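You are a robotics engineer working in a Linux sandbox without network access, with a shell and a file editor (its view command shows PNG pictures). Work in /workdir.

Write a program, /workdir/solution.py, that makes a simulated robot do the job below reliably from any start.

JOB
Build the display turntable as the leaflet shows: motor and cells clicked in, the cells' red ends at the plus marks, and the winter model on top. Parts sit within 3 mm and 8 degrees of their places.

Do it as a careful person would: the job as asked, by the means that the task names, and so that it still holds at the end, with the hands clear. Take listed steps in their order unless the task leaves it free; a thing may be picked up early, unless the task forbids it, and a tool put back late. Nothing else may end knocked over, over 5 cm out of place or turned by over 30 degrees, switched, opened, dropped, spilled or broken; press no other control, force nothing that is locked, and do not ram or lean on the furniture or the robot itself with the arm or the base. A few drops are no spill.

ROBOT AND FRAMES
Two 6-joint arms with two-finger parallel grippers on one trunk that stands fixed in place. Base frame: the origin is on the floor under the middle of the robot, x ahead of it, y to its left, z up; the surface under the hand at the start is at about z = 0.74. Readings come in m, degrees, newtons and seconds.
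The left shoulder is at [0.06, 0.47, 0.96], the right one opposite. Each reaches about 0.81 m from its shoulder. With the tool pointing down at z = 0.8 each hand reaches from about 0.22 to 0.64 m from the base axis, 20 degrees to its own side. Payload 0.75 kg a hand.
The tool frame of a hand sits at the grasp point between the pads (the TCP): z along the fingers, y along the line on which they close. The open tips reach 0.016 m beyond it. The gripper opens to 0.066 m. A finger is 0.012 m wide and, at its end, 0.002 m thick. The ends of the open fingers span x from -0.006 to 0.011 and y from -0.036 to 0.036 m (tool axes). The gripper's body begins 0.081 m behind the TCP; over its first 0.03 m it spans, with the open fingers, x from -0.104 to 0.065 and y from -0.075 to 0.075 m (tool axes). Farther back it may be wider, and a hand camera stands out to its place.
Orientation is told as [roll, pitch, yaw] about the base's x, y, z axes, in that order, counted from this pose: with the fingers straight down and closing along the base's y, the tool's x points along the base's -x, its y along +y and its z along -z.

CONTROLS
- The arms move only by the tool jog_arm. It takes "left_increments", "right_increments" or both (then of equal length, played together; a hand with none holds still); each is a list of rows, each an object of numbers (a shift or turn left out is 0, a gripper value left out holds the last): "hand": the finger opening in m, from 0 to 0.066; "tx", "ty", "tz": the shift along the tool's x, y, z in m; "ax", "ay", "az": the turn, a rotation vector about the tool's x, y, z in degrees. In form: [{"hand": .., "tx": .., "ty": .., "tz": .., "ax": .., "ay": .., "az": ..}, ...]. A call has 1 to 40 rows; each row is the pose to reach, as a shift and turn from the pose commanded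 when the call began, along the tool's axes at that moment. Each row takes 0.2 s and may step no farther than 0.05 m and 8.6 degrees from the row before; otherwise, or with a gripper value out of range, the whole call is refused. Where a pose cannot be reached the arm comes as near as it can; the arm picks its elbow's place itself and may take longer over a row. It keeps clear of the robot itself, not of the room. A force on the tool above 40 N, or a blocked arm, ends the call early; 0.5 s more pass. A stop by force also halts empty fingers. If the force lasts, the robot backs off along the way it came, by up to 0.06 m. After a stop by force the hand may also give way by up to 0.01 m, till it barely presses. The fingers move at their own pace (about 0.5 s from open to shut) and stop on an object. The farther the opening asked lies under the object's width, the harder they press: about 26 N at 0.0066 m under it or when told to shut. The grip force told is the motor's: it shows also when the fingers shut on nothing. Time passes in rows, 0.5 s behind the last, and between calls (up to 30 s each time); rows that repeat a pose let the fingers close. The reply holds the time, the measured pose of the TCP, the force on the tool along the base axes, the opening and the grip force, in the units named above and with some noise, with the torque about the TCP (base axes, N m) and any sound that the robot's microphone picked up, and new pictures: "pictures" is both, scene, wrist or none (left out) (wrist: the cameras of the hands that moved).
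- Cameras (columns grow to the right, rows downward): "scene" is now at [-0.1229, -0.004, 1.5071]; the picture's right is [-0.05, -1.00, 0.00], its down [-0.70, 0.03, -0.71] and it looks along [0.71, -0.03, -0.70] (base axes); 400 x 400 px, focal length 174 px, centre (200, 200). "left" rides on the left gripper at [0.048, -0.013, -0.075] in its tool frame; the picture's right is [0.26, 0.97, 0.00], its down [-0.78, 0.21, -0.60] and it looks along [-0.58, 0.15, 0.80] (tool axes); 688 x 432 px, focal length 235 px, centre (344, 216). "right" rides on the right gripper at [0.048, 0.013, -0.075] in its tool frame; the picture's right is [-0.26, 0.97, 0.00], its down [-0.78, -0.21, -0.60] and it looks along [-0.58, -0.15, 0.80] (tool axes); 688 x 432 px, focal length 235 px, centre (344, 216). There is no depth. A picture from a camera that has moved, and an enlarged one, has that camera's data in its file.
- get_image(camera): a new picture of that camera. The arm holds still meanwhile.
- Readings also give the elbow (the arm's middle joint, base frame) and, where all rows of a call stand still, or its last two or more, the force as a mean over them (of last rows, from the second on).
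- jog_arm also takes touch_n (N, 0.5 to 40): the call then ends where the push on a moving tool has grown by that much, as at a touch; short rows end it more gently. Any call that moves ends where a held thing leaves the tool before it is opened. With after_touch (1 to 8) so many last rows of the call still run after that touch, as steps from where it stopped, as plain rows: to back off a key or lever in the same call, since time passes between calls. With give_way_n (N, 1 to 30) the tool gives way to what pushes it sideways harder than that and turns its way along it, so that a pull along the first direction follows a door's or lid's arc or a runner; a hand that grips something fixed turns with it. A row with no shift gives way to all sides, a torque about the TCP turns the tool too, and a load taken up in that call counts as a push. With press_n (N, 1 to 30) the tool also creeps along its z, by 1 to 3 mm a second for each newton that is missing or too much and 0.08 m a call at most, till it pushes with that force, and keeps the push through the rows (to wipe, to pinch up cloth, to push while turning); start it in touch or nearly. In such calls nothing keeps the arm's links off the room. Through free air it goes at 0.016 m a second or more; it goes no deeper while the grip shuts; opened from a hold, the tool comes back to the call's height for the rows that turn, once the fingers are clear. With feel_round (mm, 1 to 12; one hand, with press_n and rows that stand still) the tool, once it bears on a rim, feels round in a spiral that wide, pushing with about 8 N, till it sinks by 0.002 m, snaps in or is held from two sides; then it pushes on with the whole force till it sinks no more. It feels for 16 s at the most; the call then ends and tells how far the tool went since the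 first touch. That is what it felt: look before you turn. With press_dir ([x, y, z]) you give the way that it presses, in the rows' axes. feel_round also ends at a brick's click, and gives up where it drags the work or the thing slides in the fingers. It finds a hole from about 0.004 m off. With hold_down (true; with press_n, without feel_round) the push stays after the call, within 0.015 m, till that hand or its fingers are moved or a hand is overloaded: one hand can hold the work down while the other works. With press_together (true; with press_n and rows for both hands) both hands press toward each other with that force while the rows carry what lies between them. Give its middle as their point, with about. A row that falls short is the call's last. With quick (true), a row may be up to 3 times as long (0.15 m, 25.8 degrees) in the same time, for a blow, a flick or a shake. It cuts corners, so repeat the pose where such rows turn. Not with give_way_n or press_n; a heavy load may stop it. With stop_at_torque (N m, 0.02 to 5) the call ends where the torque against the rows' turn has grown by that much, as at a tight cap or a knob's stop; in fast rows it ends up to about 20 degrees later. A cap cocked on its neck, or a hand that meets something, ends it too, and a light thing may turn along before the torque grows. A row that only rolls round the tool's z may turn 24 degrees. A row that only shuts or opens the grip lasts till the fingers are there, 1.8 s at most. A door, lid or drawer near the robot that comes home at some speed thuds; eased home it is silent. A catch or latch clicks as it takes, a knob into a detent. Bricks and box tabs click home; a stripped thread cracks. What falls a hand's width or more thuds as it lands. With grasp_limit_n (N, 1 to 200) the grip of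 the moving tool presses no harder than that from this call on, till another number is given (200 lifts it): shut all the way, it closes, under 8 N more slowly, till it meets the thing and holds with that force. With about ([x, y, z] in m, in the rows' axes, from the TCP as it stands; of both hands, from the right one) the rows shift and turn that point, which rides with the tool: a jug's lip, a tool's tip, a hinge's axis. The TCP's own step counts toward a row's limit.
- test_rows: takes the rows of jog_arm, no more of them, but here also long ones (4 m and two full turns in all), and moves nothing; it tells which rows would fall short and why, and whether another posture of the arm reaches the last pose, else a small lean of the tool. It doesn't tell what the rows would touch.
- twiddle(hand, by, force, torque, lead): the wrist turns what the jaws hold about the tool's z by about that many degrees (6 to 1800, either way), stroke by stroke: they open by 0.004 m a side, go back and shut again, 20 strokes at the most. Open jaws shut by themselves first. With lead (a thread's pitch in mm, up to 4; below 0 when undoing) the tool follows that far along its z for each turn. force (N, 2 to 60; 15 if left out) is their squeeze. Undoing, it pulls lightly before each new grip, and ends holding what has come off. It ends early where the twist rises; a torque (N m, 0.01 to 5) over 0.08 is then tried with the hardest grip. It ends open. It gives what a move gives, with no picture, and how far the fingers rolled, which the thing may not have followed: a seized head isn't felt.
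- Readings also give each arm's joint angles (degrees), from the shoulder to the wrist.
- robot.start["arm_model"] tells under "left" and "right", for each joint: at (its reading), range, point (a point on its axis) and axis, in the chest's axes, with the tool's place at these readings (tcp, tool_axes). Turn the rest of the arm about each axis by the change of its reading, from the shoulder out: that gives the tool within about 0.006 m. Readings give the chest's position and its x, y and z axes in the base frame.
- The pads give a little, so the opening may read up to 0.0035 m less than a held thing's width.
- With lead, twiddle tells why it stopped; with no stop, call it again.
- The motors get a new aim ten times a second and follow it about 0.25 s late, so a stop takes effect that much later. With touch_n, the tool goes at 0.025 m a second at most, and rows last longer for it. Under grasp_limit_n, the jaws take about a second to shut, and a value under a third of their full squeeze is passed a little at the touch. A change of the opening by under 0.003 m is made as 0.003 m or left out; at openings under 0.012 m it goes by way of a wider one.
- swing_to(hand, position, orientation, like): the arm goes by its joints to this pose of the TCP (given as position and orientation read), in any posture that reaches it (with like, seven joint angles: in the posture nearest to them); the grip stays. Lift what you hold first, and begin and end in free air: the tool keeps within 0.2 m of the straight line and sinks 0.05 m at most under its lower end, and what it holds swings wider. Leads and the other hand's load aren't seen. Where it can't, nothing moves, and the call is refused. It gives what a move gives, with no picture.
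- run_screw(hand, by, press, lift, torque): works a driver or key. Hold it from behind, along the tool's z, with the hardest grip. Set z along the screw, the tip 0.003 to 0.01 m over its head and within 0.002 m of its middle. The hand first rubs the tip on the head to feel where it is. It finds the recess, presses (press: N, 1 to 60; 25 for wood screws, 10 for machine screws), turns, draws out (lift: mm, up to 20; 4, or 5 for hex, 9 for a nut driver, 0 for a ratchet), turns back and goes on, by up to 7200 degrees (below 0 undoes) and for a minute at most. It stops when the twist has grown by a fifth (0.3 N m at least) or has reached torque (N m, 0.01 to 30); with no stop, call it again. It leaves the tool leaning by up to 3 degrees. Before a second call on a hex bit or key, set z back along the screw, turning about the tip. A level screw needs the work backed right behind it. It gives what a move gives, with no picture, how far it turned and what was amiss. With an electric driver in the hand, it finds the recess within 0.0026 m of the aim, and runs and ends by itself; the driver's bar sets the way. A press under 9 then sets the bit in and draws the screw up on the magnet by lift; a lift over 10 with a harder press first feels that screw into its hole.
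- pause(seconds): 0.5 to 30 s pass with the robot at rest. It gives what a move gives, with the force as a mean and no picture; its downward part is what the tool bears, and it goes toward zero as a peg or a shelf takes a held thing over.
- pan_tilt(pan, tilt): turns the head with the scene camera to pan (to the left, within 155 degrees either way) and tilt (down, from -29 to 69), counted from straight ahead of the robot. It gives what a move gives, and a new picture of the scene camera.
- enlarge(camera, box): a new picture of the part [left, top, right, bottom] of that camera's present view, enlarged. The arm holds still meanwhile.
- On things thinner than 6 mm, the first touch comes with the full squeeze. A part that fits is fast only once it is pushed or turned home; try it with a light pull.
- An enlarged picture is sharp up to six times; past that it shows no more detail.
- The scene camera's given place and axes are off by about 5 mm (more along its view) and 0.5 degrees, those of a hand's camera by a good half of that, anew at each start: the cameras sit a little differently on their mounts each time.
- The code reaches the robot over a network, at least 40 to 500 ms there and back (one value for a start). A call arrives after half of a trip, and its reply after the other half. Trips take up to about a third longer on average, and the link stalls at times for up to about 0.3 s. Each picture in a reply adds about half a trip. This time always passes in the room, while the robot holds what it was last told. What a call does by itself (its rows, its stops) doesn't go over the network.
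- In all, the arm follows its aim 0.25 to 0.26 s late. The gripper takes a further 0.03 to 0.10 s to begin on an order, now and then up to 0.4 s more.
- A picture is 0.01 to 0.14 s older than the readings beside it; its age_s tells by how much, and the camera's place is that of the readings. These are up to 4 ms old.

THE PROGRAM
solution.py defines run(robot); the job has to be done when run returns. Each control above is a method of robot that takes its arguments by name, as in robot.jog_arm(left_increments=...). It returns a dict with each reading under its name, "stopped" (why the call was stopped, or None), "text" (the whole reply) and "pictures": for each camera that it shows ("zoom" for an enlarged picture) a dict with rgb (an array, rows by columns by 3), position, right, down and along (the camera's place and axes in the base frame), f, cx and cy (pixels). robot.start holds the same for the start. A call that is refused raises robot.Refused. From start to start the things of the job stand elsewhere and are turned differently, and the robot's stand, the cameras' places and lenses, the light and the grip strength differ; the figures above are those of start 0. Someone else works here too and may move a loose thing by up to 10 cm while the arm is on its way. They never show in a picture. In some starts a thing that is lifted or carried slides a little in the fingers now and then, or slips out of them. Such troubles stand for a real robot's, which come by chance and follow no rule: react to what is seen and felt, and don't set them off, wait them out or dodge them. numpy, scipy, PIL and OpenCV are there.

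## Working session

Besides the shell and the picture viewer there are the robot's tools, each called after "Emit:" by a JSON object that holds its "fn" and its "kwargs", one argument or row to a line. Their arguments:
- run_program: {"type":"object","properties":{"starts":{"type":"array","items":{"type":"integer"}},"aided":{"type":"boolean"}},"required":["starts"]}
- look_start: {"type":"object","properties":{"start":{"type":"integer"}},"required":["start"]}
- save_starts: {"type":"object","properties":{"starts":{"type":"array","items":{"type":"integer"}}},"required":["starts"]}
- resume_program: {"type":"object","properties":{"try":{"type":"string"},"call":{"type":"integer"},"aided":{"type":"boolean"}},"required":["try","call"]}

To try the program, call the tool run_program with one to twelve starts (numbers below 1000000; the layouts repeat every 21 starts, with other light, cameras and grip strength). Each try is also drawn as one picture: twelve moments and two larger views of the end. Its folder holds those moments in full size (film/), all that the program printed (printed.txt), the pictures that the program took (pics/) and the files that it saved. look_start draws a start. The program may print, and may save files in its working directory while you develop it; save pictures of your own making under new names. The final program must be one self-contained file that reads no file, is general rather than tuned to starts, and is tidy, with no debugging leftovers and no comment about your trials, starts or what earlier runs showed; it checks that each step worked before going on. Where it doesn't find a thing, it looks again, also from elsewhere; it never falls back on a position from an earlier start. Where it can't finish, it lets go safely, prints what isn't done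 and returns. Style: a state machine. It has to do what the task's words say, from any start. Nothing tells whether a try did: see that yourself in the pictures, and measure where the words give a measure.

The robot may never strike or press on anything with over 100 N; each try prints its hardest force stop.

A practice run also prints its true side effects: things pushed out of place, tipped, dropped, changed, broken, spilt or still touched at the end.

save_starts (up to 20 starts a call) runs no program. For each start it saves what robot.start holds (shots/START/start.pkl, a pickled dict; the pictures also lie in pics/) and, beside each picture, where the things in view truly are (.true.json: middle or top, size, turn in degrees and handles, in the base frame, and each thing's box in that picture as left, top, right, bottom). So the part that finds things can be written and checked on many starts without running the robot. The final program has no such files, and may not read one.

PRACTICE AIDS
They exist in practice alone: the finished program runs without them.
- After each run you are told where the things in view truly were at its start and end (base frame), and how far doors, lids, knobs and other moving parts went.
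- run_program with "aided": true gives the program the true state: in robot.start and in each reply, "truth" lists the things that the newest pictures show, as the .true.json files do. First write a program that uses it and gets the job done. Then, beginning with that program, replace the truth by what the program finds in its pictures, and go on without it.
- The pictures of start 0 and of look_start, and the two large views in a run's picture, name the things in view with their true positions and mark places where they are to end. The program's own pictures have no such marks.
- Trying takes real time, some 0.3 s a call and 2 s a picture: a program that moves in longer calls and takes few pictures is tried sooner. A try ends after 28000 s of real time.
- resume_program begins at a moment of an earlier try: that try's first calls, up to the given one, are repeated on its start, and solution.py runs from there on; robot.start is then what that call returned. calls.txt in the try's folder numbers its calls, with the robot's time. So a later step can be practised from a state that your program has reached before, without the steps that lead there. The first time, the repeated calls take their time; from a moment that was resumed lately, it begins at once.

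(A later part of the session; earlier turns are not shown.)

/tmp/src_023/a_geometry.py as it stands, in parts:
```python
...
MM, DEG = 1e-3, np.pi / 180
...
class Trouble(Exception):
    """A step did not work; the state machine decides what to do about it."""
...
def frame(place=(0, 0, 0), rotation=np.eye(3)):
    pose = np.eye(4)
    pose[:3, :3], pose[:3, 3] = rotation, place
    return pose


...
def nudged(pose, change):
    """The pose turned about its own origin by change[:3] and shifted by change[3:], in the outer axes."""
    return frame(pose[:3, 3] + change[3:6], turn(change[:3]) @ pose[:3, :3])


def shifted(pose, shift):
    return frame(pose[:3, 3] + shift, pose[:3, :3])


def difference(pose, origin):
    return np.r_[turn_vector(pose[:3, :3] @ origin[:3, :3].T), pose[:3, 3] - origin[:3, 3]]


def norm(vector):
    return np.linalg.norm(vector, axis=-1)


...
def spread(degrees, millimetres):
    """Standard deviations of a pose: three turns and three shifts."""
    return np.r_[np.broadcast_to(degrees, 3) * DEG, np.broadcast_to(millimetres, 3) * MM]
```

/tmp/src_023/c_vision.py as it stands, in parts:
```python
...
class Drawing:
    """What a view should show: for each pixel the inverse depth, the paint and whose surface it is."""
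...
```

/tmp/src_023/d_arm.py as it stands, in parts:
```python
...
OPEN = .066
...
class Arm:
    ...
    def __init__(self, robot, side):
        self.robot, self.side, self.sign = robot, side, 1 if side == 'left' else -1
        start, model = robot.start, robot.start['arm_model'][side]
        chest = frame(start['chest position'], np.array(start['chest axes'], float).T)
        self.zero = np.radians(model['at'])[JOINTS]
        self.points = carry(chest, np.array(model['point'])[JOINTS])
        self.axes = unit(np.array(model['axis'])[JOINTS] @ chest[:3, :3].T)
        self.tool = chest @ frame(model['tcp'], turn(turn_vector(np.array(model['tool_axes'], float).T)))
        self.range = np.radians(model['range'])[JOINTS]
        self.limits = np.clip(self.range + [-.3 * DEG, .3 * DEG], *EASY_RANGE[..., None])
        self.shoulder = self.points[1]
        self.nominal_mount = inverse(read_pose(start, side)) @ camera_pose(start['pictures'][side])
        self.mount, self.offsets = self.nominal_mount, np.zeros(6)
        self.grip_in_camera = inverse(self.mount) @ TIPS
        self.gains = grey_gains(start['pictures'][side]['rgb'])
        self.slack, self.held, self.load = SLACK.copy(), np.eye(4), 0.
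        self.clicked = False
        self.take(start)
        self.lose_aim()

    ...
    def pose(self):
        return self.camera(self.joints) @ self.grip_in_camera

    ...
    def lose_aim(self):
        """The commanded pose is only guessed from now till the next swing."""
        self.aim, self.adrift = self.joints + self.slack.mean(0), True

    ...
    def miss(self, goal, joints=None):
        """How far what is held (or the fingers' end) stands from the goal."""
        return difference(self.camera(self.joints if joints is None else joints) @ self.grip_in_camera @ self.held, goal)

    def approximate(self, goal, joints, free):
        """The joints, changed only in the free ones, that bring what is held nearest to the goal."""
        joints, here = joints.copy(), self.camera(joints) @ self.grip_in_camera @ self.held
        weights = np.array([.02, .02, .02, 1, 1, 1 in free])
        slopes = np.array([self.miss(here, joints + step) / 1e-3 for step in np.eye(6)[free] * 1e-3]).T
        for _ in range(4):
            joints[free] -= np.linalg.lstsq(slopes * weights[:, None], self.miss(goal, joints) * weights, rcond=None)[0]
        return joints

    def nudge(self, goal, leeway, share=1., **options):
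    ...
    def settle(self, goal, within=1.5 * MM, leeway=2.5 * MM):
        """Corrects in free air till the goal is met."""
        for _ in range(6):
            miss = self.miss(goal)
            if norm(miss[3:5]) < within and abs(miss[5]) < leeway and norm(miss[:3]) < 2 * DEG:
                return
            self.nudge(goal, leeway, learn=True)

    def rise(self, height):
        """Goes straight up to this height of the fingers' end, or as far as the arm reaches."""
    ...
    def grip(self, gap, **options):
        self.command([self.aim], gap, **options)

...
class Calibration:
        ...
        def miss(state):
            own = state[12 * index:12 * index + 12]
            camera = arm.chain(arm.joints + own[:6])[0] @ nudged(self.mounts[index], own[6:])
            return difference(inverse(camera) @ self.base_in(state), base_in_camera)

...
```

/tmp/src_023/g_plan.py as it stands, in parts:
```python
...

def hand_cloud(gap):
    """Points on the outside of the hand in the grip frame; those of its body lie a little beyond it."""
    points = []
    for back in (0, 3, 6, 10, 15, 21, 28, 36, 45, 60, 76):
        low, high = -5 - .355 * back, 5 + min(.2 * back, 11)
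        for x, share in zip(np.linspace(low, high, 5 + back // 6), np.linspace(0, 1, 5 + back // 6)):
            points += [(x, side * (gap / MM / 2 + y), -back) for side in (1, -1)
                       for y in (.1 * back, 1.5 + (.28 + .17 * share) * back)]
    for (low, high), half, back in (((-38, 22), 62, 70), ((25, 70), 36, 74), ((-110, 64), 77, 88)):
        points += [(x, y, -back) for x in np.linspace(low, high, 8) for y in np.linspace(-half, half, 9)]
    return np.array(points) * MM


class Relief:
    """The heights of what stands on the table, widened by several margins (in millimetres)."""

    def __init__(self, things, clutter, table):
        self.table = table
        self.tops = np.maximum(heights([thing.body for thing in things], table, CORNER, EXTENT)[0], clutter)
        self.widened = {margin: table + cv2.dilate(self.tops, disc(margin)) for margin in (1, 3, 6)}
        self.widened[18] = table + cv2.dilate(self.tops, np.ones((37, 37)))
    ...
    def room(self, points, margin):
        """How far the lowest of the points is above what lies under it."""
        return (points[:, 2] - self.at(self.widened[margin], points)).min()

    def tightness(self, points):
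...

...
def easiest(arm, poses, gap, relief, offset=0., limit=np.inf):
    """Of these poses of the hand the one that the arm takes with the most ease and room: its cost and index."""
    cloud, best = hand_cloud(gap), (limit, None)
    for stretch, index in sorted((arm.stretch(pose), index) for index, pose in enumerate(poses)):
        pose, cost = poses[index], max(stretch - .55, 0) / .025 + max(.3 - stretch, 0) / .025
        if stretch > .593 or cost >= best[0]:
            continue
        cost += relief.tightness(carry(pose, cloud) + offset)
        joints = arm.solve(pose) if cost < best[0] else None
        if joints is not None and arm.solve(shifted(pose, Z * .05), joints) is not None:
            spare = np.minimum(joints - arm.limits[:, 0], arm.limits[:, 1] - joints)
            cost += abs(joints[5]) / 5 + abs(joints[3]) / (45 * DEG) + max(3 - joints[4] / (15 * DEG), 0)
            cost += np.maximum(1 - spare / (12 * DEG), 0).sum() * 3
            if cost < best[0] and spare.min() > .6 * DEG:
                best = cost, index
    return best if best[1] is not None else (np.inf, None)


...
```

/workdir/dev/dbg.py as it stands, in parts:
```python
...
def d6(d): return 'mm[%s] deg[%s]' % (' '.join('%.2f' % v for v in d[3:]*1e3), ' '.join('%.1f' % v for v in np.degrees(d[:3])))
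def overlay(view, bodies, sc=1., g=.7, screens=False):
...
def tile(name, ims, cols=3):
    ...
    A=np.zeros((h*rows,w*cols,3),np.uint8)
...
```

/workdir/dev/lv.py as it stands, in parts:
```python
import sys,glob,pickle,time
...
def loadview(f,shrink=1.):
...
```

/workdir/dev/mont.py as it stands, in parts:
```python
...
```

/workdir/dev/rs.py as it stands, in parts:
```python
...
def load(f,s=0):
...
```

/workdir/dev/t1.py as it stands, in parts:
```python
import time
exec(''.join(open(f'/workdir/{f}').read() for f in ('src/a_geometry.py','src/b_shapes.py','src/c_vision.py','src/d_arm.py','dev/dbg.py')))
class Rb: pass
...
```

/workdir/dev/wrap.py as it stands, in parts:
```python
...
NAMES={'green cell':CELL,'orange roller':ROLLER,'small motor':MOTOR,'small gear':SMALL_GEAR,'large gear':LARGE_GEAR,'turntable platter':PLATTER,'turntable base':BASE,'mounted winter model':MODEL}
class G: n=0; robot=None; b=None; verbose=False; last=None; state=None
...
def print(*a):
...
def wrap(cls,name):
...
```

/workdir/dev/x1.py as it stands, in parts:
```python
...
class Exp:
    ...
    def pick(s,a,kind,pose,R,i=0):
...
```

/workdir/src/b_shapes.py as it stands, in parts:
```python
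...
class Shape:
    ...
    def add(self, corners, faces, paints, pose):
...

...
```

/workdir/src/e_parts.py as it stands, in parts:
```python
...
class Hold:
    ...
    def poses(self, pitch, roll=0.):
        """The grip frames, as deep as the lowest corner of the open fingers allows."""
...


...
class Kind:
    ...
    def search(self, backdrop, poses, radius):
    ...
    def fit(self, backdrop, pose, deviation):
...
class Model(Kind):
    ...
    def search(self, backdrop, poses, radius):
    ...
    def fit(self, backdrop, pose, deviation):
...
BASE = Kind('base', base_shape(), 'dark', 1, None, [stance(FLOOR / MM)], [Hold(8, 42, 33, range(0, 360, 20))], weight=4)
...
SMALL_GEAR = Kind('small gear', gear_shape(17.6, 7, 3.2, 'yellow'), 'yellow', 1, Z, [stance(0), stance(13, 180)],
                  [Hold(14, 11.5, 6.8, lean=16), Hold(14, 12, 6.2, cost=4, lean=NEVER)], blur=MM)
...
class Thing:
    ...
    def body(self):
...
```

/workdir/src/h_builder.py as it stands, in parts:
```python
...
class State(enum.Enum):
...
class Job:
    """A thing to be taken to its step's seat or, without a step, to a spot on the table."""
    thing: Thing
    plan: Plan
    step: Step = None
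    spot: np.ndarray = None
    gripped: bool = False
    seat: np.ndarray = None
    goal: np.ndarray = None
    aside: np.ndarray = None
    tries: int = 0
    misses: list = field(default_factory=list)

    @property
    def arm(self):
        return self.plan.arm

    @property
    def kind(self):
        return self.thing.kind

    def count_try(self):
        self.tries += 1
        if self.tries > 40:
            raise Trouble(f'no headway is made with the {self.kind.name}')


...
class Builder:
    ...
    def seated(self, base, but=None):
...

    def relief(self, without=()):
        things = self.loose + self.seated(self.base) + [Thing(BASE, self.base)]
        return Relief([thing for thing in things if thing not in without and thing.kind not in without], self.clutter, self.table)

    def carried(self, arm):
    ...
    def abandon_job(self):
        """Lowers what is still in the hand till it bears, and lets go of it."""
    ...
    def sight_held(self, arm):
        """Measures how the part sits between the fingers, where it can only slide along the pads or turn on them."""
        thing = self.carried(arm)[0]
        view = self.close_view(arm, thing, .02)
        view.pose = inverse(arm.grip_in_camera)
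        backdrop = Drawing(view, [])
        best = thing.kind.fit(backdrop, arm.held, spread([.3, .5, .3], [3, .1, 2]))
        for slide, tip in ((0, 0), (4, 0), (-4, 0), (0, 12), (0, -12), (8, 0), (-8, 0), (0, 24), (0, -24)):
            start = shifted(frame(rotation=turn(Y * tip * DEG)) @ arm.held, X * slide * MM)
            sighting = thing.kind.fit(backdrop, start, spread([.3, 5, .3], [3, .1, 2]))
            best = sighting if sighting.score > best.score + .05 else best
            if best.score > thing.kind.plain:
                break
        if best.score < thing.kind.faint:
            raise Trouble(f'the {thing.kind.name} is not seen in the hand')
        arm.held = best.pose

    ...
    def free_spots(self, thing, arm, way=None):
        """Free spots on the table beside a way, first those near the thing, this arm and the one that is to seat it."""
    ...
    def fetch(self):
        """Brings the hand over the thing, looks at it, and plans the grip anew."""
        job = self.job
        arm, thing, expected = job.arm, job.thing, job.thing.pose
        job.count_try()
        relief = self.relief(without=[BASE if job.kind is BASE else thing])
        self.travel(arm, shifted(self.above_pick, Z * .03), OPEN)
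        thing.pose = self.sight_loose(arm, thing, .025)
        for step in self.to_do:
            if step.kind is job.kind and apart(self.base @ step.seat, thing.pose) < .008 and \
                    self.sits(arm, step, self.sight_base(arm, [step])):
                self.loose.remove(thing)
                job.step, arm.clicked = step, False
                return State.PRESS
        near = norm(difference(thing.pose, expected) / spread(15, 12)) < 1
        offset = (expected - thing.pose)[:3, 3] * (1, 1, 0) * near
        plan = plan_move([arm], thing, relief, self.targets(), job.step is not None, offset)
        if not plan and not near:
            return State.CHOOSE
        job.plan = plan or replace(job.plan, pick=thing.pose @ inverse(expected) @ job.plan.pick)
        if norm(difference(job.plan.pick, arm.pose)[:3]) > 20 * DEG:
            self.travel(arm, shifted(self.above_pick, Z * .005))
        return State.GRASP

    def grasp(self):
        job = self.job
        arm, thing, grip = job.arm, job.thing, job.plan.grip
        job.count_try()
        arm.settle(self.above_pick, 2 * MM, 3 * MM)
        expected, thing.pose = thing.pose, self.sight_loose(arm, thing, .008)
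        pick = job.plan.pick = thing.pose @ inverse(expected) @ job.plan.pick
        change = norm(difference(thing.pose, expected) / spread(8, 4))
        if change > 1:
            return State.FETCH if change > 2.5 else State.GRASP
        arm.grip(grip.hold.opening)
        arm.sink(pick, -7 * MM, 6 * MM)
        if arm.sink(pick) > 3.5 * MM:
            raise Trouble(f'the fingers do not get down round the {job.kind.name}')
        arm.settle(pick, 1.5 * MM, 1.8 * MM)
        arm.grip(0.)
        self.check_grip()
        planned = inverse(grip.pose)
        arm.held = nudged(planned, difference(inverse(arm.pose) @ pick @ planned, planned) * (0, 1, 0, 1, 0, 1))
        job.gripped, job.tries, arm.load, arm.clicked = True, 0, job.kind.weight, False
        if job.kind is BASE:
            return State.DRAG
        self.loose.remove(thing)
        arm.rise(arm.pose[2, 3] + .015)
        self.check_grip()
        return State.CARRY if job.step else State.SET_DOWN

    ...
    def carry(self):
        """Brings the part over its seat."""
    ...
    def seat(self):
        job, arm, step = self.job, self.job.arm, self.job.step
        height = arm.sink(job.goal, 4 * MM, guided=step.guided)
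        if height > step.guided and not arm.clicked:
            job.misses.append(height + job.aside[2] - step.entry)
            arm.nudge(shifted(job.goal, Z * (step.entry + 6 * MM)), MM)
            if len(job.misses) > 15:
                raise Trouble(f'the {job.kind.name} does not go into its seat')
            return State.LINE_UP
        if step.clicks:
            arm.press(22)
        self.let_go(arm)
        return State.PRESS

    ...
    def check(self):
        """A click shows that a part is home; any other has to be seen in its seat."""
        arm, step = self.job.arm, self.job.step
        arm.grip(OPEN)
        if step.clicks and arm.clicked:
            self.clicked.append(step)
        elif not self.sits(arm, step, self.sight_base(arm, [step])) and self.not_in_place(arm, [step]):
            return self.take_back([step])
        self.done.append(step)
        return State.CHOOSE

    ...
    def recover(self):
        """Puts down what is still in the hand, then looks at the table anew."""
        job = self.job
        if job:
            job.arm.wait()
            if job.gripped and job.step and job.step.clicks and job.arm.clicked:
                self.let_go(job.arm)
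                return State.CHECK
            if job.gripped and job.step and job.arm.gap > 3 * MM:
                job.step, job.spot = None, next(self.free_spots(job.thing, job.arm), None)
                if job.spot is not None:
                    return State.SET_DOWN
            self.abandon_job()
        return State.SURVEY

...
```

View /tmp/m.png

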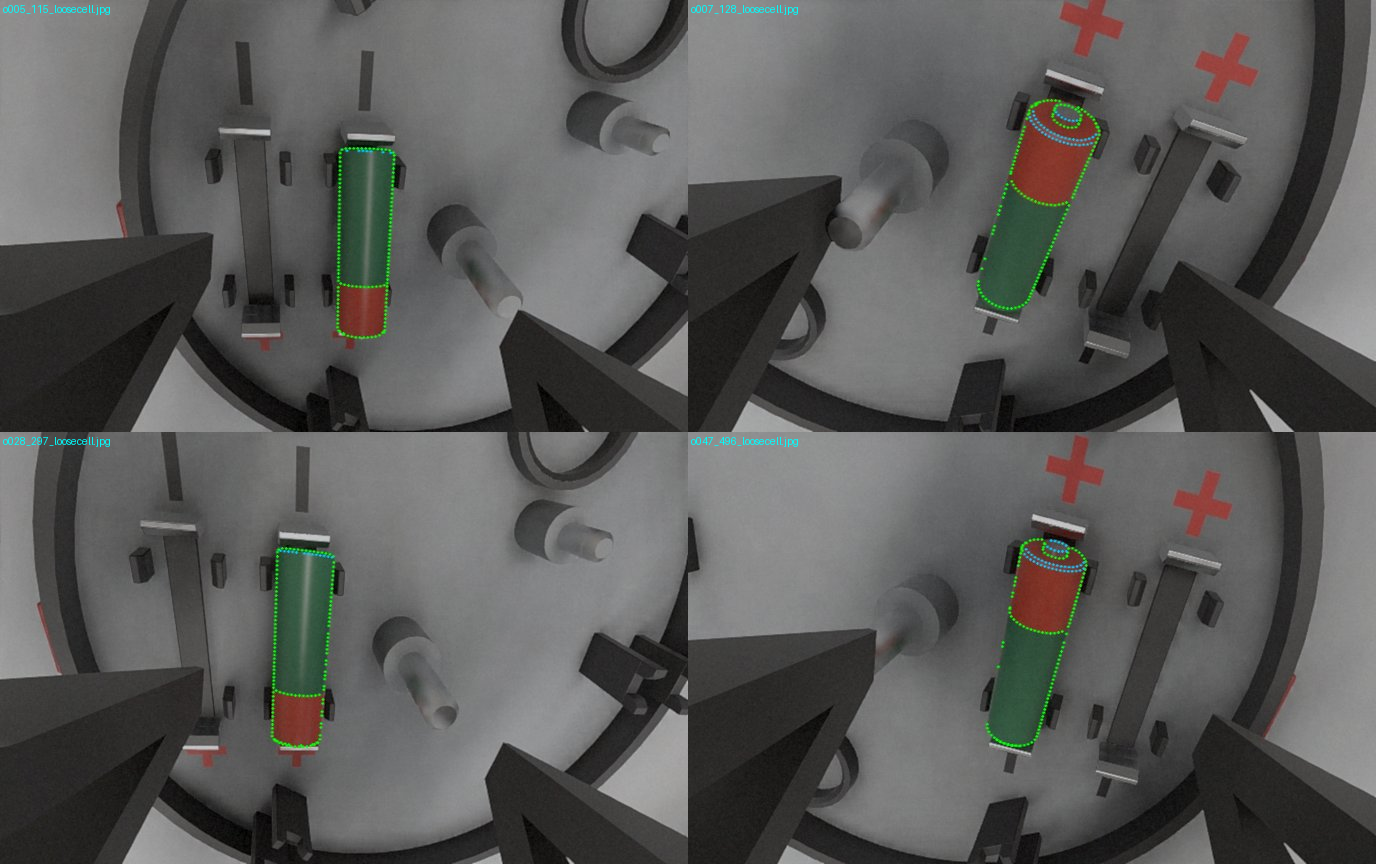

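```bash
cd /workdir; R=runs/024_start114; awk '$1>=325 && $1<=560' $R/dev.txt | grep -v "base left [01]\..* deg\[[-0-9. ]*\] $" | cut -c1-230 | sed -n '1,32p;50,75p'; ls $R/*small*.jpg | xargs -n1 basename | tr '\n' ' '
```

```text
 327     sink mm[0.42 -0.93 0.06] deg[0.6 -0.1 -0.3] F [ 0.6 -0.8  1.6] | 3
 329 CARRY t=594/579
 333     held large gear 0.87 0.86 mm[0.32 -0.11 -0.39] deg[0.1 0.2 0.0] gap 16.6
 335 SEAT t=603/590 large gear 0 [0. 0. 0.] [56. 42. 71.  2. 68.  1.]
 355     sink mm[-0.20 -0.46 1.34] deg[0.5 0.7 -0.1] F [-6.6  9.5 10.3] | 1.0,-0.1,37.2/1 1.5,-1.0,35.1/0 0.6,-0.9,33.4/0 0.3,-0.6,31.7/1 -0.0,0.0,29.5/5 -0.0,-0.1,29.3/6 0.6,-1.1,28.5/6 -0.1,-0.8,25.9/2 -0.1,-0.7,23.4/1 -0.0,-0.9
 358 CHECK t=632/627
 361     sits large gear True 0.88 mm[0.30 -0.60 0.88] deg[0.2 0.1 -0.1]
 361 FETCH t=634/632 small gear left seat cost 1.7 pitch -8 [260.0 -90.0 740.0 | 0.0 0.0 60.0]
 364     loose small gear 0.95 0.94 0.95 mm[0.98 -0.91 0.20] deg[0.0 0.0 0.0] z -0.0 tilt 0
 368     loose small gear 0.84 0.85 0.86 mm[-0.17 0.00 0.00] deg[0.0 0.0 -0.0] z -0.0 tilt 0
 372     sink mm[0.19 1.03 6.96] deg[0.0 -0.5 -0.0] F [-3.3  7.4  1.7] | 3
 375     sink mm[-0.37 1.22 -0.16] deg[0.3 -0.3 -0.2] F [-3.3  7.   3.1] | 3
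 378 CARRY t=658/651
 382     held small gear 0.65 0.77 mm[2.97 -0.25 -7.37] deg[-0.1 9.9 0.0] gap 12.7
 383 CARRY t=664/661
 387     held small gear 0.83 0.85 mm[-0.54 -0.15 0.97] deg[-0.0 0.6 0.0] gap 12.7
 389 SEAT t=673/672 small gear 0 [0. 0. 0.] [ 58.  44.  73. -17.  56.  72.]
 391     sink mm[0.59 -1.25 20.96] deg[-0.6 0.2 -0.7] F [-2.5  2.2 13. ] | 0.3,-0.8,21.0/6 0.6,-1.2,21.0/13
 393     held small gear 0.85 0.85 mm[0.16 -0.04 0.04] deg[0.0 0.7 -0.0] gap 12.7
 394 SEAT t=677/682 small gear 1 [0. 0. 0.] [ 58.  44.  73. -17.  55.  72.]
 398     sink mm[0.27 -1.38 20.88] deg[-0.3 -0.0 -0.2] F [-1.1 -0.7 15.3] | 0.2,-1.2,21.0/4 0.2,-1.2,21.0/8 0.3,-1.3,21.0/9 0.3,-1.4,20.9/15
 400     held small gear 0.85 0.84 mm[0.07 0.01 -0.14] deg[0.1 0.4 -0.0] gap 12.7
 401 SEAT t=685/697 small gear 2 [0. 0. 0.] [ 59.  44.  73. -19.  56.  74.]
 404     sink mm[0.21 -1.67 21.13] deg[-0.3 -0.1 -0.1] F [-3.9  2.1 11.5] | -0.6,-0.3,21.2/3 -0.5,-0.3,21.1/9 0.2,-1.7,21.1/11
 406     held small gear 0.85 0.86 mm[0.03 -0.02 -0.07] deg[0.0 0.4 -0.0] gap 12.7
 407 SEAT t=691/710 small gear 3 [0.49 0.63 0.  ] [ 59.  44.  73. -20.  56.  75.]
 410     sink mm[-0.45 -1.28 21.19] deg[0.4 -0.3 0.1] F [-2.   0.4 10.1] | -0.5,-1.3,21.3/1 -0.5,-1.3,21.3/5 -0.4,-1.3,21.2/10
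 412     held small gear 0.85 0.85 mm[-0.07 -0.03 0.16] deg[0.0 0.2 -0.0] gap 12.7
 413 SEAT t=697/722 small gear 4 [-1.11 -0.2   0.  ] [ 59.  45.  73. -21.  56.  75.]
 415     sink mm[1.40 -0.49 20.96] deg[0.2 -0.1 0.1] F [-4.   3.2 10.9] | 1.4,0.3,21.1/10 1.4,-0.5,21.0/10
 417     held small gear 0.85 0.84 mm[0.11 -0.01 -0.26] deg[0.0 0.2 -0.0] gap 12.7
 418 SEAT t=703/732 small gear 5 [ 1.17 -0.74  0.  ] [ 59.  44.  73. -20.  56.  75.]
 466 SEAT t=758/833 small gear 11 [ 2.25  2.6  -1.8 ] [ 59.  44.  74. -22.  55.  77.]
 469     sink mm[-0.13 -1.33 23.29] deg[0.6 -1.5 0.0] F [-3.1  2.2 11.1] | -0.3,-1.1,23.3/5 -0.3,-1.2,23.3/6 -0.1,-1.3,23.3/11
 471     held small gear 0.85 0.86 mm[-0.02 -0.03 0.05] deg[-0.0 -0.0 0.0] gap 12.7
 478 SEAT t=772/857 small gear 12 [-0.68 -1.03 -1.8 ] [ 59.  45.  73. -21.  56.  76.]
 480     sink mm[1.87 -0.45 23.25] deg[-0.5 0.3 -0.1] F [-0.3  3.9 14.6] | 2.1,-0.2,23.3/11 1.9,-0.5,23.3/14
 482     held small gear 0.85 0.84 mm[0.14 -0.01 -0.17] deg[0.0 -0.1 -0.0] gap 12.7
 489 SEAT t=784/880 small gear 13 [ 4.11 -0.28 -1.8 ] [ 60.  45.  73. -22.  55.  76.]
 492     sink mm[-2.75 -2.95 23.10] deg[1.5 -3.3 -0.1] F [-3.7  1.5 16. ] | -2.6,-3.0,23.0/10 -2.7,-3.0,23.1/12 -2.7,-3.0,23.1/16
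 494     held small gear 0.85 0.85 mm[0.00 0.00 -0.02] deg[0.0 0.1 -0.0] gap 12.7
 496 SEAT t=792/896 small gear 14 [-0.09  2.56 -1.8 ] [ 59.  44.  73. -20.  56.  75.]
 498     sink mm[0.86 -0.02 22.59] deg[0.3 1.0 -0.3] F [-8.1 10.5 18.8] | 0.3,0.6,22.5/15 0.9,-0.0,22.6/18
 500     held small gear 0.83 0.84 mm[0.01 0.00 0.25] deg[0.1 -0.1 -0.0] gap 12.7
 503 SEAT t=800/910 small gear 15 [ 1.12 -2.63 -1.8 ] [ 59.  45.  73. -19.  56.  73.]
 507     sink mm[1.71 -2.07 22.78] deg[-0.8 0.9 -0.4] F [ 0.   1.4 18. ] | 1.5,-0.7,22.7/17 2.1,-2.1,22.8/18 1.9,-2.1,22.8/17 1.7,-2.1,22.8/18
 508 seat: the small gear does not go into its seat
 508 RECOVER t=806/921
 509 SET_DOWN t=807/923
 516     sink mm[0.42 -0.74 5.31] deg[1.1 -0.3 0.1] F [ 2.3 -1.7 21.7] | 4
 519 FETCH t=825/945 small gear left seat cost 0.9 pitch 0 [280.0 190.0 739.8 | 0.0 0.0 90.0]
 521     loose small gear 0.96 0.95 0.95 mm[-1.32 2.99 -0.00] deg[-0.0 -0.0 0.0] z -0.0 tilt 0
 524     loose small gear 0.92 0.92 0.94 mm[-0.18 0.02 -0.01] deg[0.0 0.0 0.0] z -0.0 tilt 0
 526     sink mm[-2.32 2.13 7.09] deg[0.1 0.9 0.3] F [-1.6  1.   2.1] | 1
 527     sink mm[-1.23 1.83 0.43] deg[0.1 0.6 -0.2] F [-0.1 -0.3  1.3] | 1
 530 CARRY t=844/959
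 534     held small gear 0.84 0.77 mm[0.15 0.06 0.05] deg[0.1 -0.0 0.0] gap 12.7
 539     held small gear 0.83 0.81 mm[-0.02 -0.03 -0.22] deg[-0.0 -0.3 -0.0] gap 12.7
o008_103_loosesmallgear.jpg o009_105_loosesmallgear.jpg o027_364_loosesmallgear.jpg o028_368_loosesmallgear.jpg o029_382_heldsmallgear.jpg o030_387_heldsmallgear.jpg o031_393_heldsmallgear.jpg o032_400_heldsmallgear.jpg o033_406_heldsmallgear.jpg o034_412_heldsmallgear.jpg o035_417_heldsmallgear.jpg o036_424_heldsmallgear.jpg o037_431_heldsmallgear.jpg o038_436_heldsmallgear.jpg o039_444_heldsmallgear.jpg o040_457_heldsmallgear.jpg o041_464_heldsmallgear.jpg o042_471_heldsmallgear.jpg o043_482_heldsmallgear.jpg o044_494_heldsmallgear.jpg o045_500_heldsmallgear.jpg o046_521_loosesmallgear.jpg o047_524_loosesmallgear.jpg o048_534_heldsmallgear.jpg o049_539_heldsmallgear.jpg o050_552_sitssmallgear.jpg o065_661_sitssmallgear.jpg 
```

```bash
cd /workdir; R=runs/024_start114; python3 dev/mont.py /tmp/m.png 2 1 $R/o029_382_heldsmallgear.jpg $R/o031_393_heldsmallgear.jpg $R/o040_457_heldsmallgear.jpg $R/o049_539_heldsmallgear.jpg; python3 - <<'E'
import pickle,numpy as np
L=pickle.load(open('/workdir/runs/024_start114/log.pkl','rb'))
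for i in (367,381,386,392,399,456,533,538):
    print(i+1,[ (t['name'],t['centre'],t['tilt'],t['foot_top_z']) for t in L[i][2].get('truth',[]) if 'gear' in t['name']])
for i in range(374,393):
    n,k,r=L[i]
    if n=='jog_arm': print(i+1,r['left_position'],r['left_orientation'],r['left_contact_force'],r['left_finger_gap'])
E
```

```text
368 [('small gear', [0.264, -0.089, 0.746], 0, [0.74, 0.753]), ('large gear', [0.339, 0.036, 0.772], 0, [0.766, 0.779])]
382 [('small gear', [0.384, 0.026, 0.796], 0, [0.789, 0.802]), ('large gear', [0.339, 0.036, 0.772], 0, [0.766, 0.779])]
387 [('small gear', [0.388, 0.026, 0.791], 10, [0.781, 0.802]), ('large gear', [0.339, 0.036, 0.772], 0, [0.766, 0.779])]
393 [('small gear', [0.388, 0.025, 0.788], 9, [0.778, 0.798]), ('large gear', [0.34, 0.036, 0.772], 0, [0.766, 0.779])]
400 [('small gear', [0.388, 0.025, 0.788], 10, [0.778, 0.799]), ('large gear', [0.34, 0.036, 0.772], 0, [0.766, 0.779])]
457 [('small gear', [0.385, 0.027, 0.786], 9, [0.776, 0.797]), ('large gear', [0.34, 0.036, 0.772], 0, [0.766, 0.779])]
534 [('small gear', [0.387, 0.031, 0.79], 1, [0.783, 0.796]), ('large gear', [0.341, 0.035, 0.772], 0, [0.766, 0.779])]
539 [('small gear', [0.388, 0.024, 0.794], 1, [0.787, 0.801]), ('large gear', [0.341, 0.035, 0.772], 0, [0.766, 0.779])]
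375 [0.266, -0.087, 0.7636] [-1.6, -7.1, -72.0] [-3.3, 7.0, 3.1] 0.0254
376 [0.2661, -0.0883, 0.7634] [-1.7, -7.4, -71.7] [1.5, -4.6, 6.4] 0.0127
377 [0.266, -0.0877, 0.7737] [-1.7, -7.3, -71.7] [0.5, -3.9, -3.7] 0.0127
378 [0.2665, -0.0886, 0.7775] [-1.6, -7.6, -71.7] [3.7, -10.7, -2.8] 0.0127
379 [0.2661, -0.0872, 0.8359] [-1.7, -7.0, -71.8] [0.1, -0.7, -3.0] 0.0127
380 [0.3871, 0.0299, 0.8359] [-1.5, -6.9, -40.1] [5.6, -7.0, -1.6] 0.0127
381 [0.3871, 0.0283, 0.8125] [-1.8, -7.0, -39.9] [-0.4, 0.1, 1.8] 0.0127
384 [0.3867, 0.0291, 0.8147] [-1.7, -6.6, -40.0] [-0.4, -0.1, -3.5] 0.0127
385 [0.3889, 0.0309, 0.8158] [-0.7, -16.1, 5.0] [4.6, -7.5, -2.5] 0.0127
386 [0.3893, 0.0308, 0.8066] [-0.7, -16.3, 5.3] [0.3, 0.0, 0.6] 0.0127
389 [0.3891, 0.0309, 0.8041] [-0.7, -16.2, 5.2] [0.0, 1.1, 1.6] 0.0127
390 [0.3893, 0.0304, 0.8036] [-0.8, -16.3, 5.2] [-0.1, -0.2, 6.3] 0.0127
391 [0.3896, 0.03, 0.8035] [-0.9, -16.6, 4.9] [-2.5, 2.2, 13.0] 0.0127
392 [0.3895, 0.03, 0.8035] [-0.9, -16.6, 5.0] [2.2, -2.1, 5.7] 0.0127
```

View /tmp/m.png

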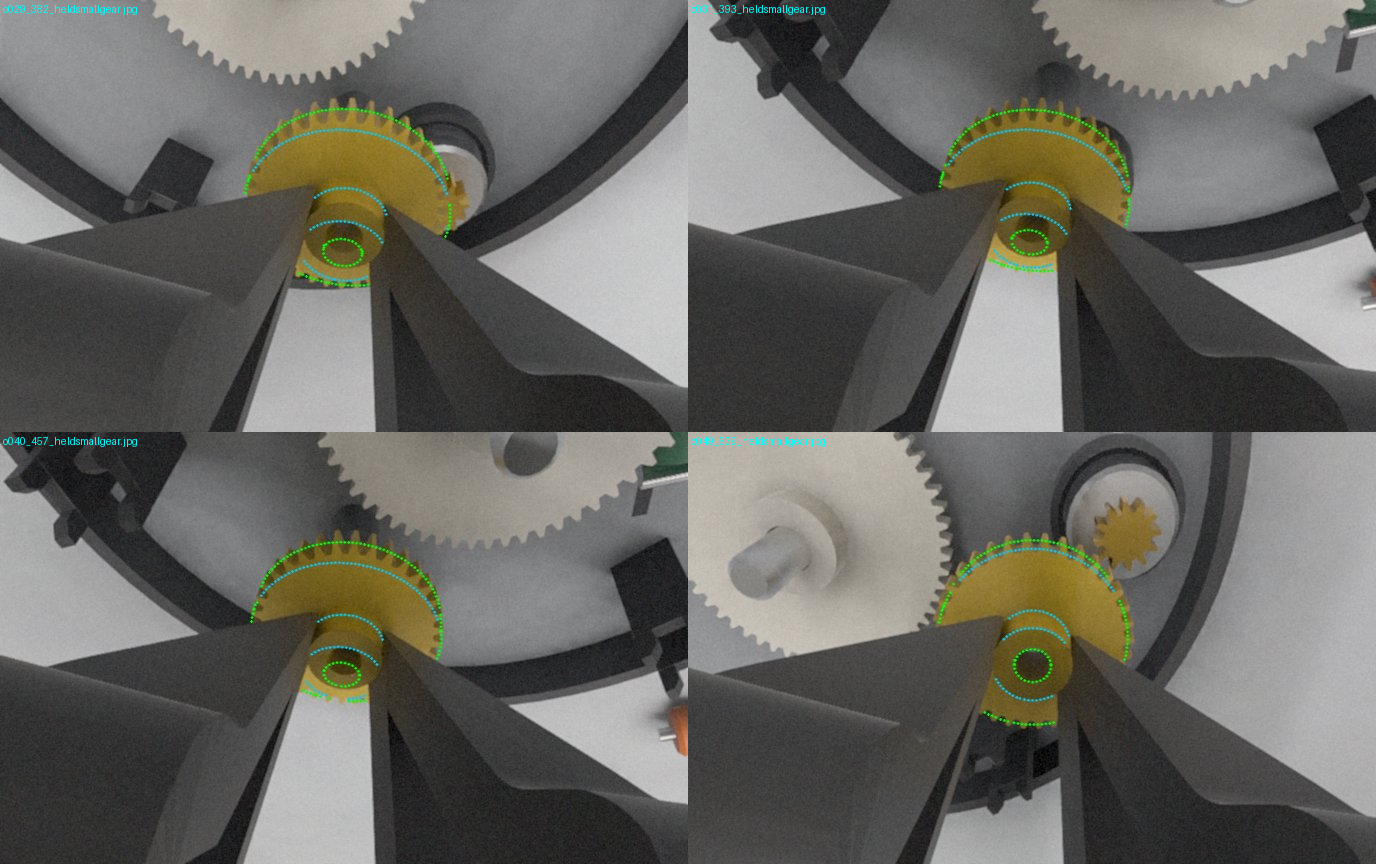

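```bash
cd /workdir; cat > /tmp/a.py <<'E'
exec(open('/workdir/dev/lv.py').read())
ims=[]
v,b=loadview('/workdir/runs/024_start114/v029_382_heldsmallgear.pkl'); bd=Drawing(v,[])
p=nudged(b[0],-np.r_[np.array([-.1,9.9,0])*DEG,np.array([2.97,-.25,-7.37])*MM])
ims.append(overlay(v,[(SMALL_GEAR.shape,p)],1.,screens=True))
for dev in (spread([.3,.5,.3],[3,.1,2]),spread([.3,5,.3],[3,.1,2]),spread([.3,.5,.3],[3,1,2])):
    s=SMALL_GEAR.fit(bd,p,dev); print(s.score,s.count,d6(difference(s.pose,p))); ims.append(overlay(v,[(SMALL_GEAR.shape,s.pose)]))
tile('/tmp/m.png',[cv2.resize(i[60:330,180:520],None,fx=2,fy=2) for i in ims],2)
E
python3 /tmp/a.py; cat runs/02[34]*/dev.txt | grep " held " | awk '{print}' | python3 -c "
import sys,re,collections,numpy as np
D=collections.defaultdict(list)
for l in sys.stdin:
    m=re.search(r'held (\D+) ([\d. ]+) mm\[(.*)\] deg\[(.*)\]',l); s=[float(x) for x in m[2].split()]; mm=[float(x) for x in m[3].split()]; dg=[float(x) for x in m[4].split()]
    D[m[1]].append([s[0],max(s)]+mm+dg)
    if abs(mm[2])>2.5 or abs(dg[1])>3 or abs(mm[0])>3: print(l.rstrip()[:150])
for k,v in D.items(): v=np.array(v); print(k,len(v),np.percentile(v[:,0],[0,10,50]).round(2),v[:,2:].mean(0).round(1),v[:,2:].std(0).round(1))
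"
```

```text
0.639751552795031 161 mm[1.32 -0.07 -2.29] deg[-0.0 0.4 0.0]
0.75 164 mm[2.92 -0.26 -7.23] deg[-0.1 9.7 0.0]
0.7025316455696202 158 mm[1.18 -0.39 -2.10] deg[0.1 0.3 -0.0]
 216     held cell 0.91 0.91 mm[1.53 -0.11 -3.07] deg[-0.1 0.2 -0.2] gap 13.0
 376     held small gear 0.76 0.78 mm[2.50 0.06 -2.57] deg[-0.0 -0.2 -0.0] gap 12.7
 153     held cell 0.85 0.86 mm[1.44 -0.09 -3.12] deg[-0.0 0.4 -0.3] gap 13.0
 440     held roller 0.87 0.86 mm[0.84 0.02 -2.64] deg[-0.0 0.2 0.1] gap 16.6
 202     held large gear 0.93 0.92 mm[1.62 -0.09 -2.71] deg[0.1 0.7 -0.0] gap 16.5
 514     held model 0.81 0.81 mm[-0.65 0.02 6.77] deg[0.1 -0.0 -0.2] gap 49.4
 319     held small gear 0.89 0.90 mm[1.80 0.09 -2.59] deg[0.1 0.7 -0.0] gap 12.7
 331     held small gear 0.48 0.89 mm[2.38 0.06 -1.71] deg[0.0 13.2 -0.0] gap 12.7
 285     held small gear 0.84 0.85 mm[1.23 0.03 -3.47] deg[0.0 0.2 -0.0] gap 12.9
 452     held roller 0.78 0.78 mm[-1.27 0.14 2.80] deg[0.1 0.2 0.2] gap 16.5
 531     held model 0.56 0.57 0.43 0.56 0.42 0.52 0.21 0.55 0.50 0.17 mm[0.02 -0.06 -2.97] deg[-0.3 -0.5 0.1] gap 49.3Traceback (most recent call last):
  File "<string>", line 5, in <module>
    m=re.search(r'held (\D+) ([\d. ]+) mm\[(.*)\] deg\[(.*)\]',l); s=[float(x) for x in m[2].split()]; mm=[float(x) for x in m[3].split()]; dg=[float(x) for x in m[4].split()]
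                                                                                        ~^^^
TypeError: 'NoneType' object is not subscriptable
```

View /tmp/m.png

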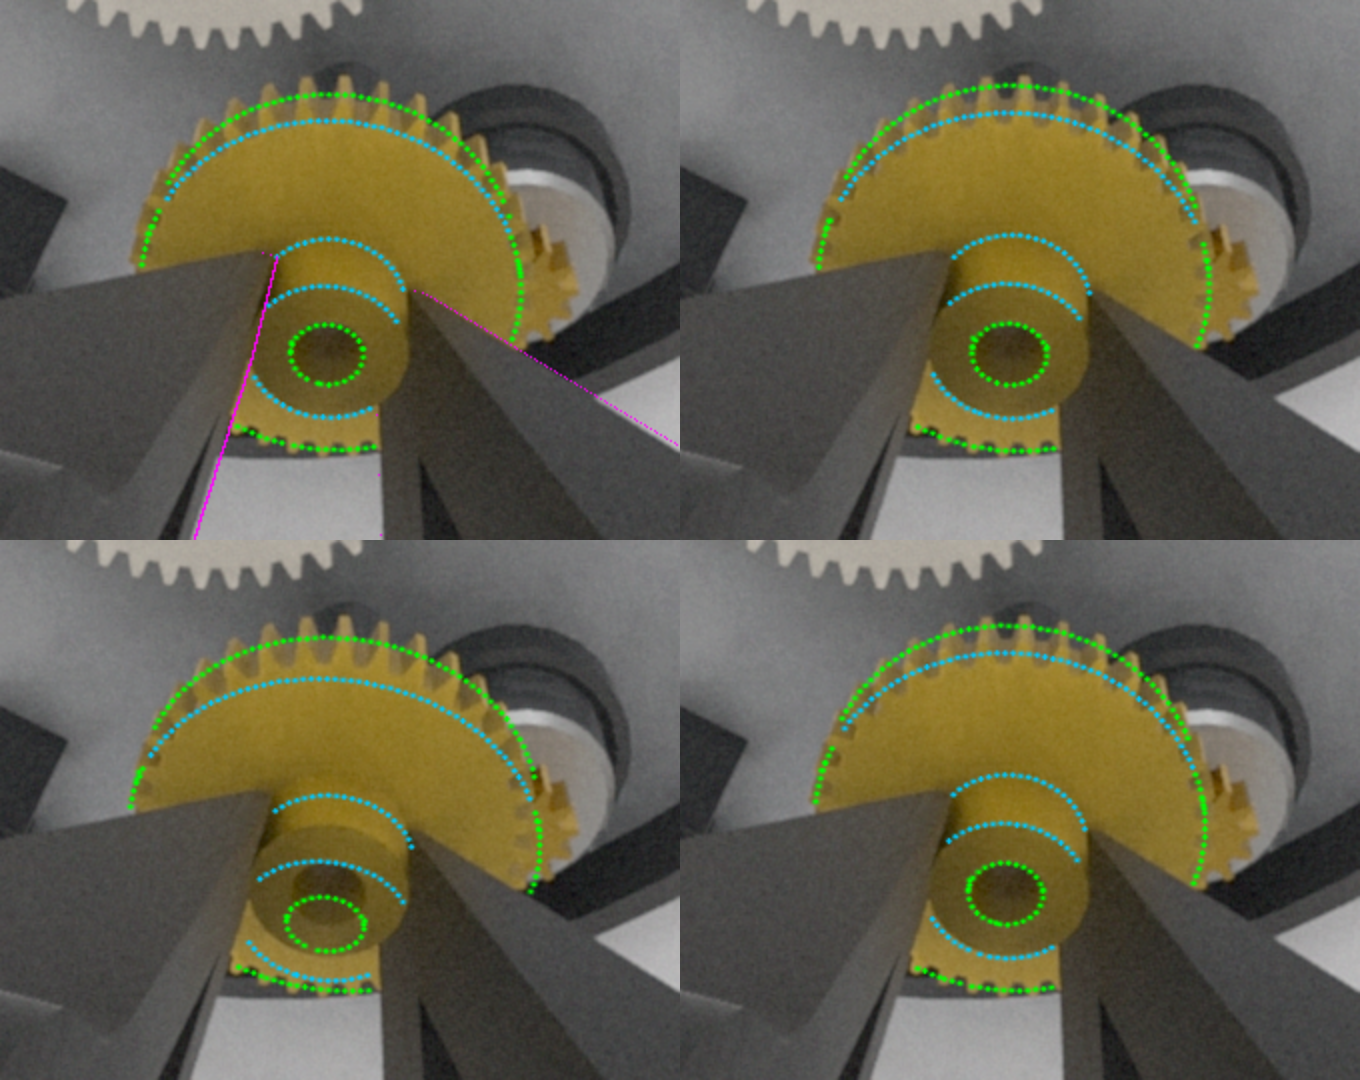

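```bash
cd /workdir; cat > /tmp/sub.py <<'E'
def sub(f,a,b):
    f='/workdir/'+f; s=open(f).read(); assert s.count(a)==1,(f,s.count(a),a); open(f,'w').write(s.replace(a,b))
E
python3 - <<'E'
exec(open('/tmp/sub.py').read())
sub('src/d_arm.py',"""        for _ in range(4):
            joints[free] -= np.linalg.lstsq(slopes * weights[:, None], self.miss(goal, joints) * weights, rcond=None)[0]
        return joints
""","""        bounds = np.array([np.minimum(self.limits[:, 0], joints), np.maximum(self.limits[:, 1], joints)])[:, free]
        for _ in range(4):
            wanted = -self.miss(goal, joints) * weights
            joints[free] += optimize.lsq_linear(slopes * weights[:, None], wanted, bounds - joints[free], 'bvls').x
        return joints
""")
sub('src/d_arm.py',"""        self.clicked = False
""","""        self.clicked, self.failed_picks = False, []
""")
sub('src/g_plan.py','''def hand_cloud(gap):
    """Points on the outside of the hand in the grip frame; those of its body lie a little beyond it."""
    points = []''','''def finger_cloud(gap):
    """Points on the outside of the fingers in the grip frame."""
    points = []''')
sub('src/g_plan.py','''    for (low, high), half, back in (((-38, 22), 62, 70), ((25, 70), 36, 74), ((-110, 64), 77, 88)):
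        points += [(x, y, -back) for x in np.linspace(low, high, 8) for y in np.linspace(-half, half, 9)]
    return np.array(points) * MM
''','''    return np.array(points) * MM


def hand_cloud(gap):
    """The fingers' points, and more that lie a little outside the hand's body."""
    points = []
    for (low, high), half, back in (((-38, 22), 62, 70), ((25, 70), 36, 74), ((-110, 64), 77, 88)):
        points += [(x, y, -back) for x in np.linspace(low, high, 8) for y in np.linspace(-half, half, 9)]
    return np.r_[finger_cloud(gap), np.array(points) * MM]
''')
sub('src/g_plan.py',"pose, cost = poses[index], max(stretch - .55, 0) / .025 + max(.3 - stretch, 0) / .025",
"pose, cost = poses[index], (max(stretch - .55, 0) / .025) ** 2 + max(.3 - stretch, 0) / .025")
sub('src/g_plan.py',"""        cost += relief.tightness(carry(pose, cloud) + offset)
""","""        cost += relief.tightness(carry(pose, cloud) + offset)
        cost += 4 * sum(norm(difference(pose, failed) / spread(14, 12)) < 1 for failed in arm.failed_picks)
""")
sub('src/h_builder.py',"""    def relief(self, without=()):
        things = self.loose + self.seated(self.base) + [Thing(BASE, self.base)]
        return Relief([thing for thing in things if thing not in without and thing.kind not in without], self.clutter, self.table)
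""","""    @property
    def things(self):
        return self.loose + self.seated(self.base) + [Thing(BASE, self.base)]

    def relief(self, without=()):
        things = [thing for thing in self.things if thing not in without and thing.kind not in without]
        return Relief(things, self.clutter, self.table)

    def clear_above(self, pose):
        \"\"\"The hand's pose, raised till the fingers can open and shut over the things there.\"\"\"
        cloud = np.concatenate([finger_cloud(gap) for gap in np.linspace(0, OPEN, 7)])
        return shifted(pose, Z * max(9 * MM - Relief(self.things, 0., self.table).room(carry(pose, cloud), 6), 0))
""")
sub('src/h_builder.py','''    @property
    def above_pick(self):
        """Where the fingers' ends are just above the thing to be taken."""
        job = self.job
        top = carry(job.thing.pose, job.kind.shape.corners)[:, 2].max()
        return shifted(job.plan.pick, Z * (top + 9 * MM - job.plan.pick[2, 3]))

''','')
sub('src/h_builder.py',"shifted(self.above_pick, Z * .03), OPEN)","shifted(self.clear_above(job.plan.pick), Z * .03), OPEN)")
sub('src/h_builder.py',"shifted(self.above_pick, Z * .005))","shifted(self.clear_above(job.plan.pick), Z * .005))")
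sub('src/h_builder.py',"arm.settle(self.above_pick, 2 * MM, 3 * MM)","arm.settle(self.clear_above(job.plan.pick), 2 * MM, 3 * MM)")
sub('src/h_builder.py',"""        arm, step = self.job.arm, self.job.step
        arm.grip(OPEN)
""","""        arm, step = self.job.arm, self.job.step
        arm.rise(self.clear_above(arm.pose)[2, 3])
        arm.grip(OPEN)
""")
sub('src/h_builder.py',"""        backdrop = Drawing(view, [])
        best = thing.kind.fit(backdrop, arm.held, spread([.3, .5, .3], [3, .1, 2]))
""","""        backdrop = Drawing(view, [])

        def likelihood(sighting):
            return sighting.score - norm(difference(sighting.pose, arm.held) / spread(200, 50))

        best = thing.kind.fit(backdrop, arm.held, spread([.3, .5, .3], [3, .1, 2]))
""")
sub('src/h_builder.py',"""            best = sighting if sighting.score > best.score + .05 else best
            if best.score > thing.kind.plain:""","""            best = sighting if likelihood(sighting) > likelihood(best) + .04 else best
            if best.score > thing.kind.plain:""")
sub('src/h_builder.py',"if len(job.misses) > 15:","if len(job.misses) > 10:")
sub('src/h_builder.py',"""            if job.gripped and job.step and job.arm.gap > 3 * MM:
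                job.step, job.spot = None, next(self.free_spots(job.thing, job.arm), None)
                if job.spot is not None:
                    return State.SET_DOWN
            self.abandon_job()
""","""            if not job.gripped:
                job.arm.failed_picks.append(job.plan.pick)
            elif job.arm.gap > 3 * MM and job.kind is not BASE and job.rescues < 3:
                job.spot = next(itertools.islice(self.free_spots(job.thing, job.arm), 2 * job.rescues, None), None)
                job.step, job.rescues = None, job.rescues + 1
                if job.spot is not None:
                    return State.SET_DOWN
            self.abandon_job()
""")
sub('src/h_builder.py',"""    tries: int = 0
""","""    tries: int = 0
    rescues: int = 0
""")
E
cat > dev/drop.py <<'E'

# ---- development only: lets parts fall at a random moment, to exercise the recovery
DROP=dict(p=.7, kinds=None)
class D: rng=None; dropped=set(); at=None; job=None
@wrap(Arm,'command')
def _(o,s,aims,gap=None,**opt):
    b=G.b; j=b and b.job
    if D.rng is None: D.rng=np.random.default_rng(int(G.robot.start['pictures']['scene']['rgb'].astype(np.int64).sum()))
    if j and j.gripped and j.arm is s and G.state in('carry','set_down') and j.kind is not BASE:
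        if D.job is not j:
            D.job=j; key=len(b.done); D.at=None
            if key not in D.dropped and (DROP['kinds'] is None or j.kind.name in DROP['kinds']) and D.rng.random()<DROP['p']:
                D.at=D.rng.integers(0,24); D.dropped.add(key)
        if D.at is not None:
            if D.at<len(aims):
                n=D.at+1; D.at=None; o(s,list(aims[:n]),gap,**opt); o(s,[s.aim],min(OPEN,s.gap+.004)); o(s,[s.aim]*2,0.); s.lose_aim(); b.troubles-=1
                print('DROP',j.kind.name,'at',s.pose[:3,3]*1e3); raise Trouble('test drop')
            D.at-=len(aims)
    return o(s,aims,gap,**opt)
@wrap(Survey,'take_stock')
def _(o,s,done):
    r=o(s,done); T={}
    for n,k,rep in G.robot.log[-12:]:
        for t in rep.get('truth') or []:
            if t['name'] in NAMES: T[t['name'],tuple(np.round(t['centre'],2))]=t
    odd=[t for t in T.values() if t['tilt']>4 and t['name']!='orange roller' and t['name']!='green cell']
    if odd: print('    TILTED',[(t['name'],t['centre'],t['tilt']) for t in odd])
    return r
E
sh dev/mk.sh dev/drop.py; cat dev/sum.py
```

```text
import sys,re,glob
# compact summary of runs
for d in sorted(sum((glob.glob(f'/workdir/runs/{a}*') for a in sys.argv[1:]),[])):
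    L=open(d+('/dev.txt' if glob.glob(d+'/dev.txt') else '/printed.txt')).read().split('\n'); out=[]; pokes={}; cur=None
    for l in L:
        t=l[5:]
        if t.startswith('FETCH'):
            m=re.match(r'FETCH t=\S+ (.*?) (left|right) (seat|spot)',t); out.append('%s%s%s'%(m[1][:3],m[2][0].upper(),'' if m[3]=='seat' else '>'))
        elif t.startswith('SEAT'): out[-1]+='.'
        elif t.startswith('PRESS'): out[-1]+='P'
        elif 'HEARD' in t:
            m=re.search(r'HEARD (.*) F \[(.*)\]',t); out.append('<%s %d>'%(m[1],float(m[2].split()[2])))
        elif t.startswith(('SEARCH','GIVE_UP','END','Not done','The ','the ')) or re.match(r'[a-z_]+: ',t) or 'SURPRISE' in t or 'Error' in l or 'Traceback' in l: out.append('\n   [%s %s]'%(l[:4].strip(),t[:110].strip()))
    print(d.split('/')[-1],' '.join(out))
```

```bash
cd /workdir; sed -i "s/t.startswith(('SEARCH',/t.strip().startswith(('DROP','TILTED','SEARCH',/" dev/sum.py
```

```text
(no output)
```

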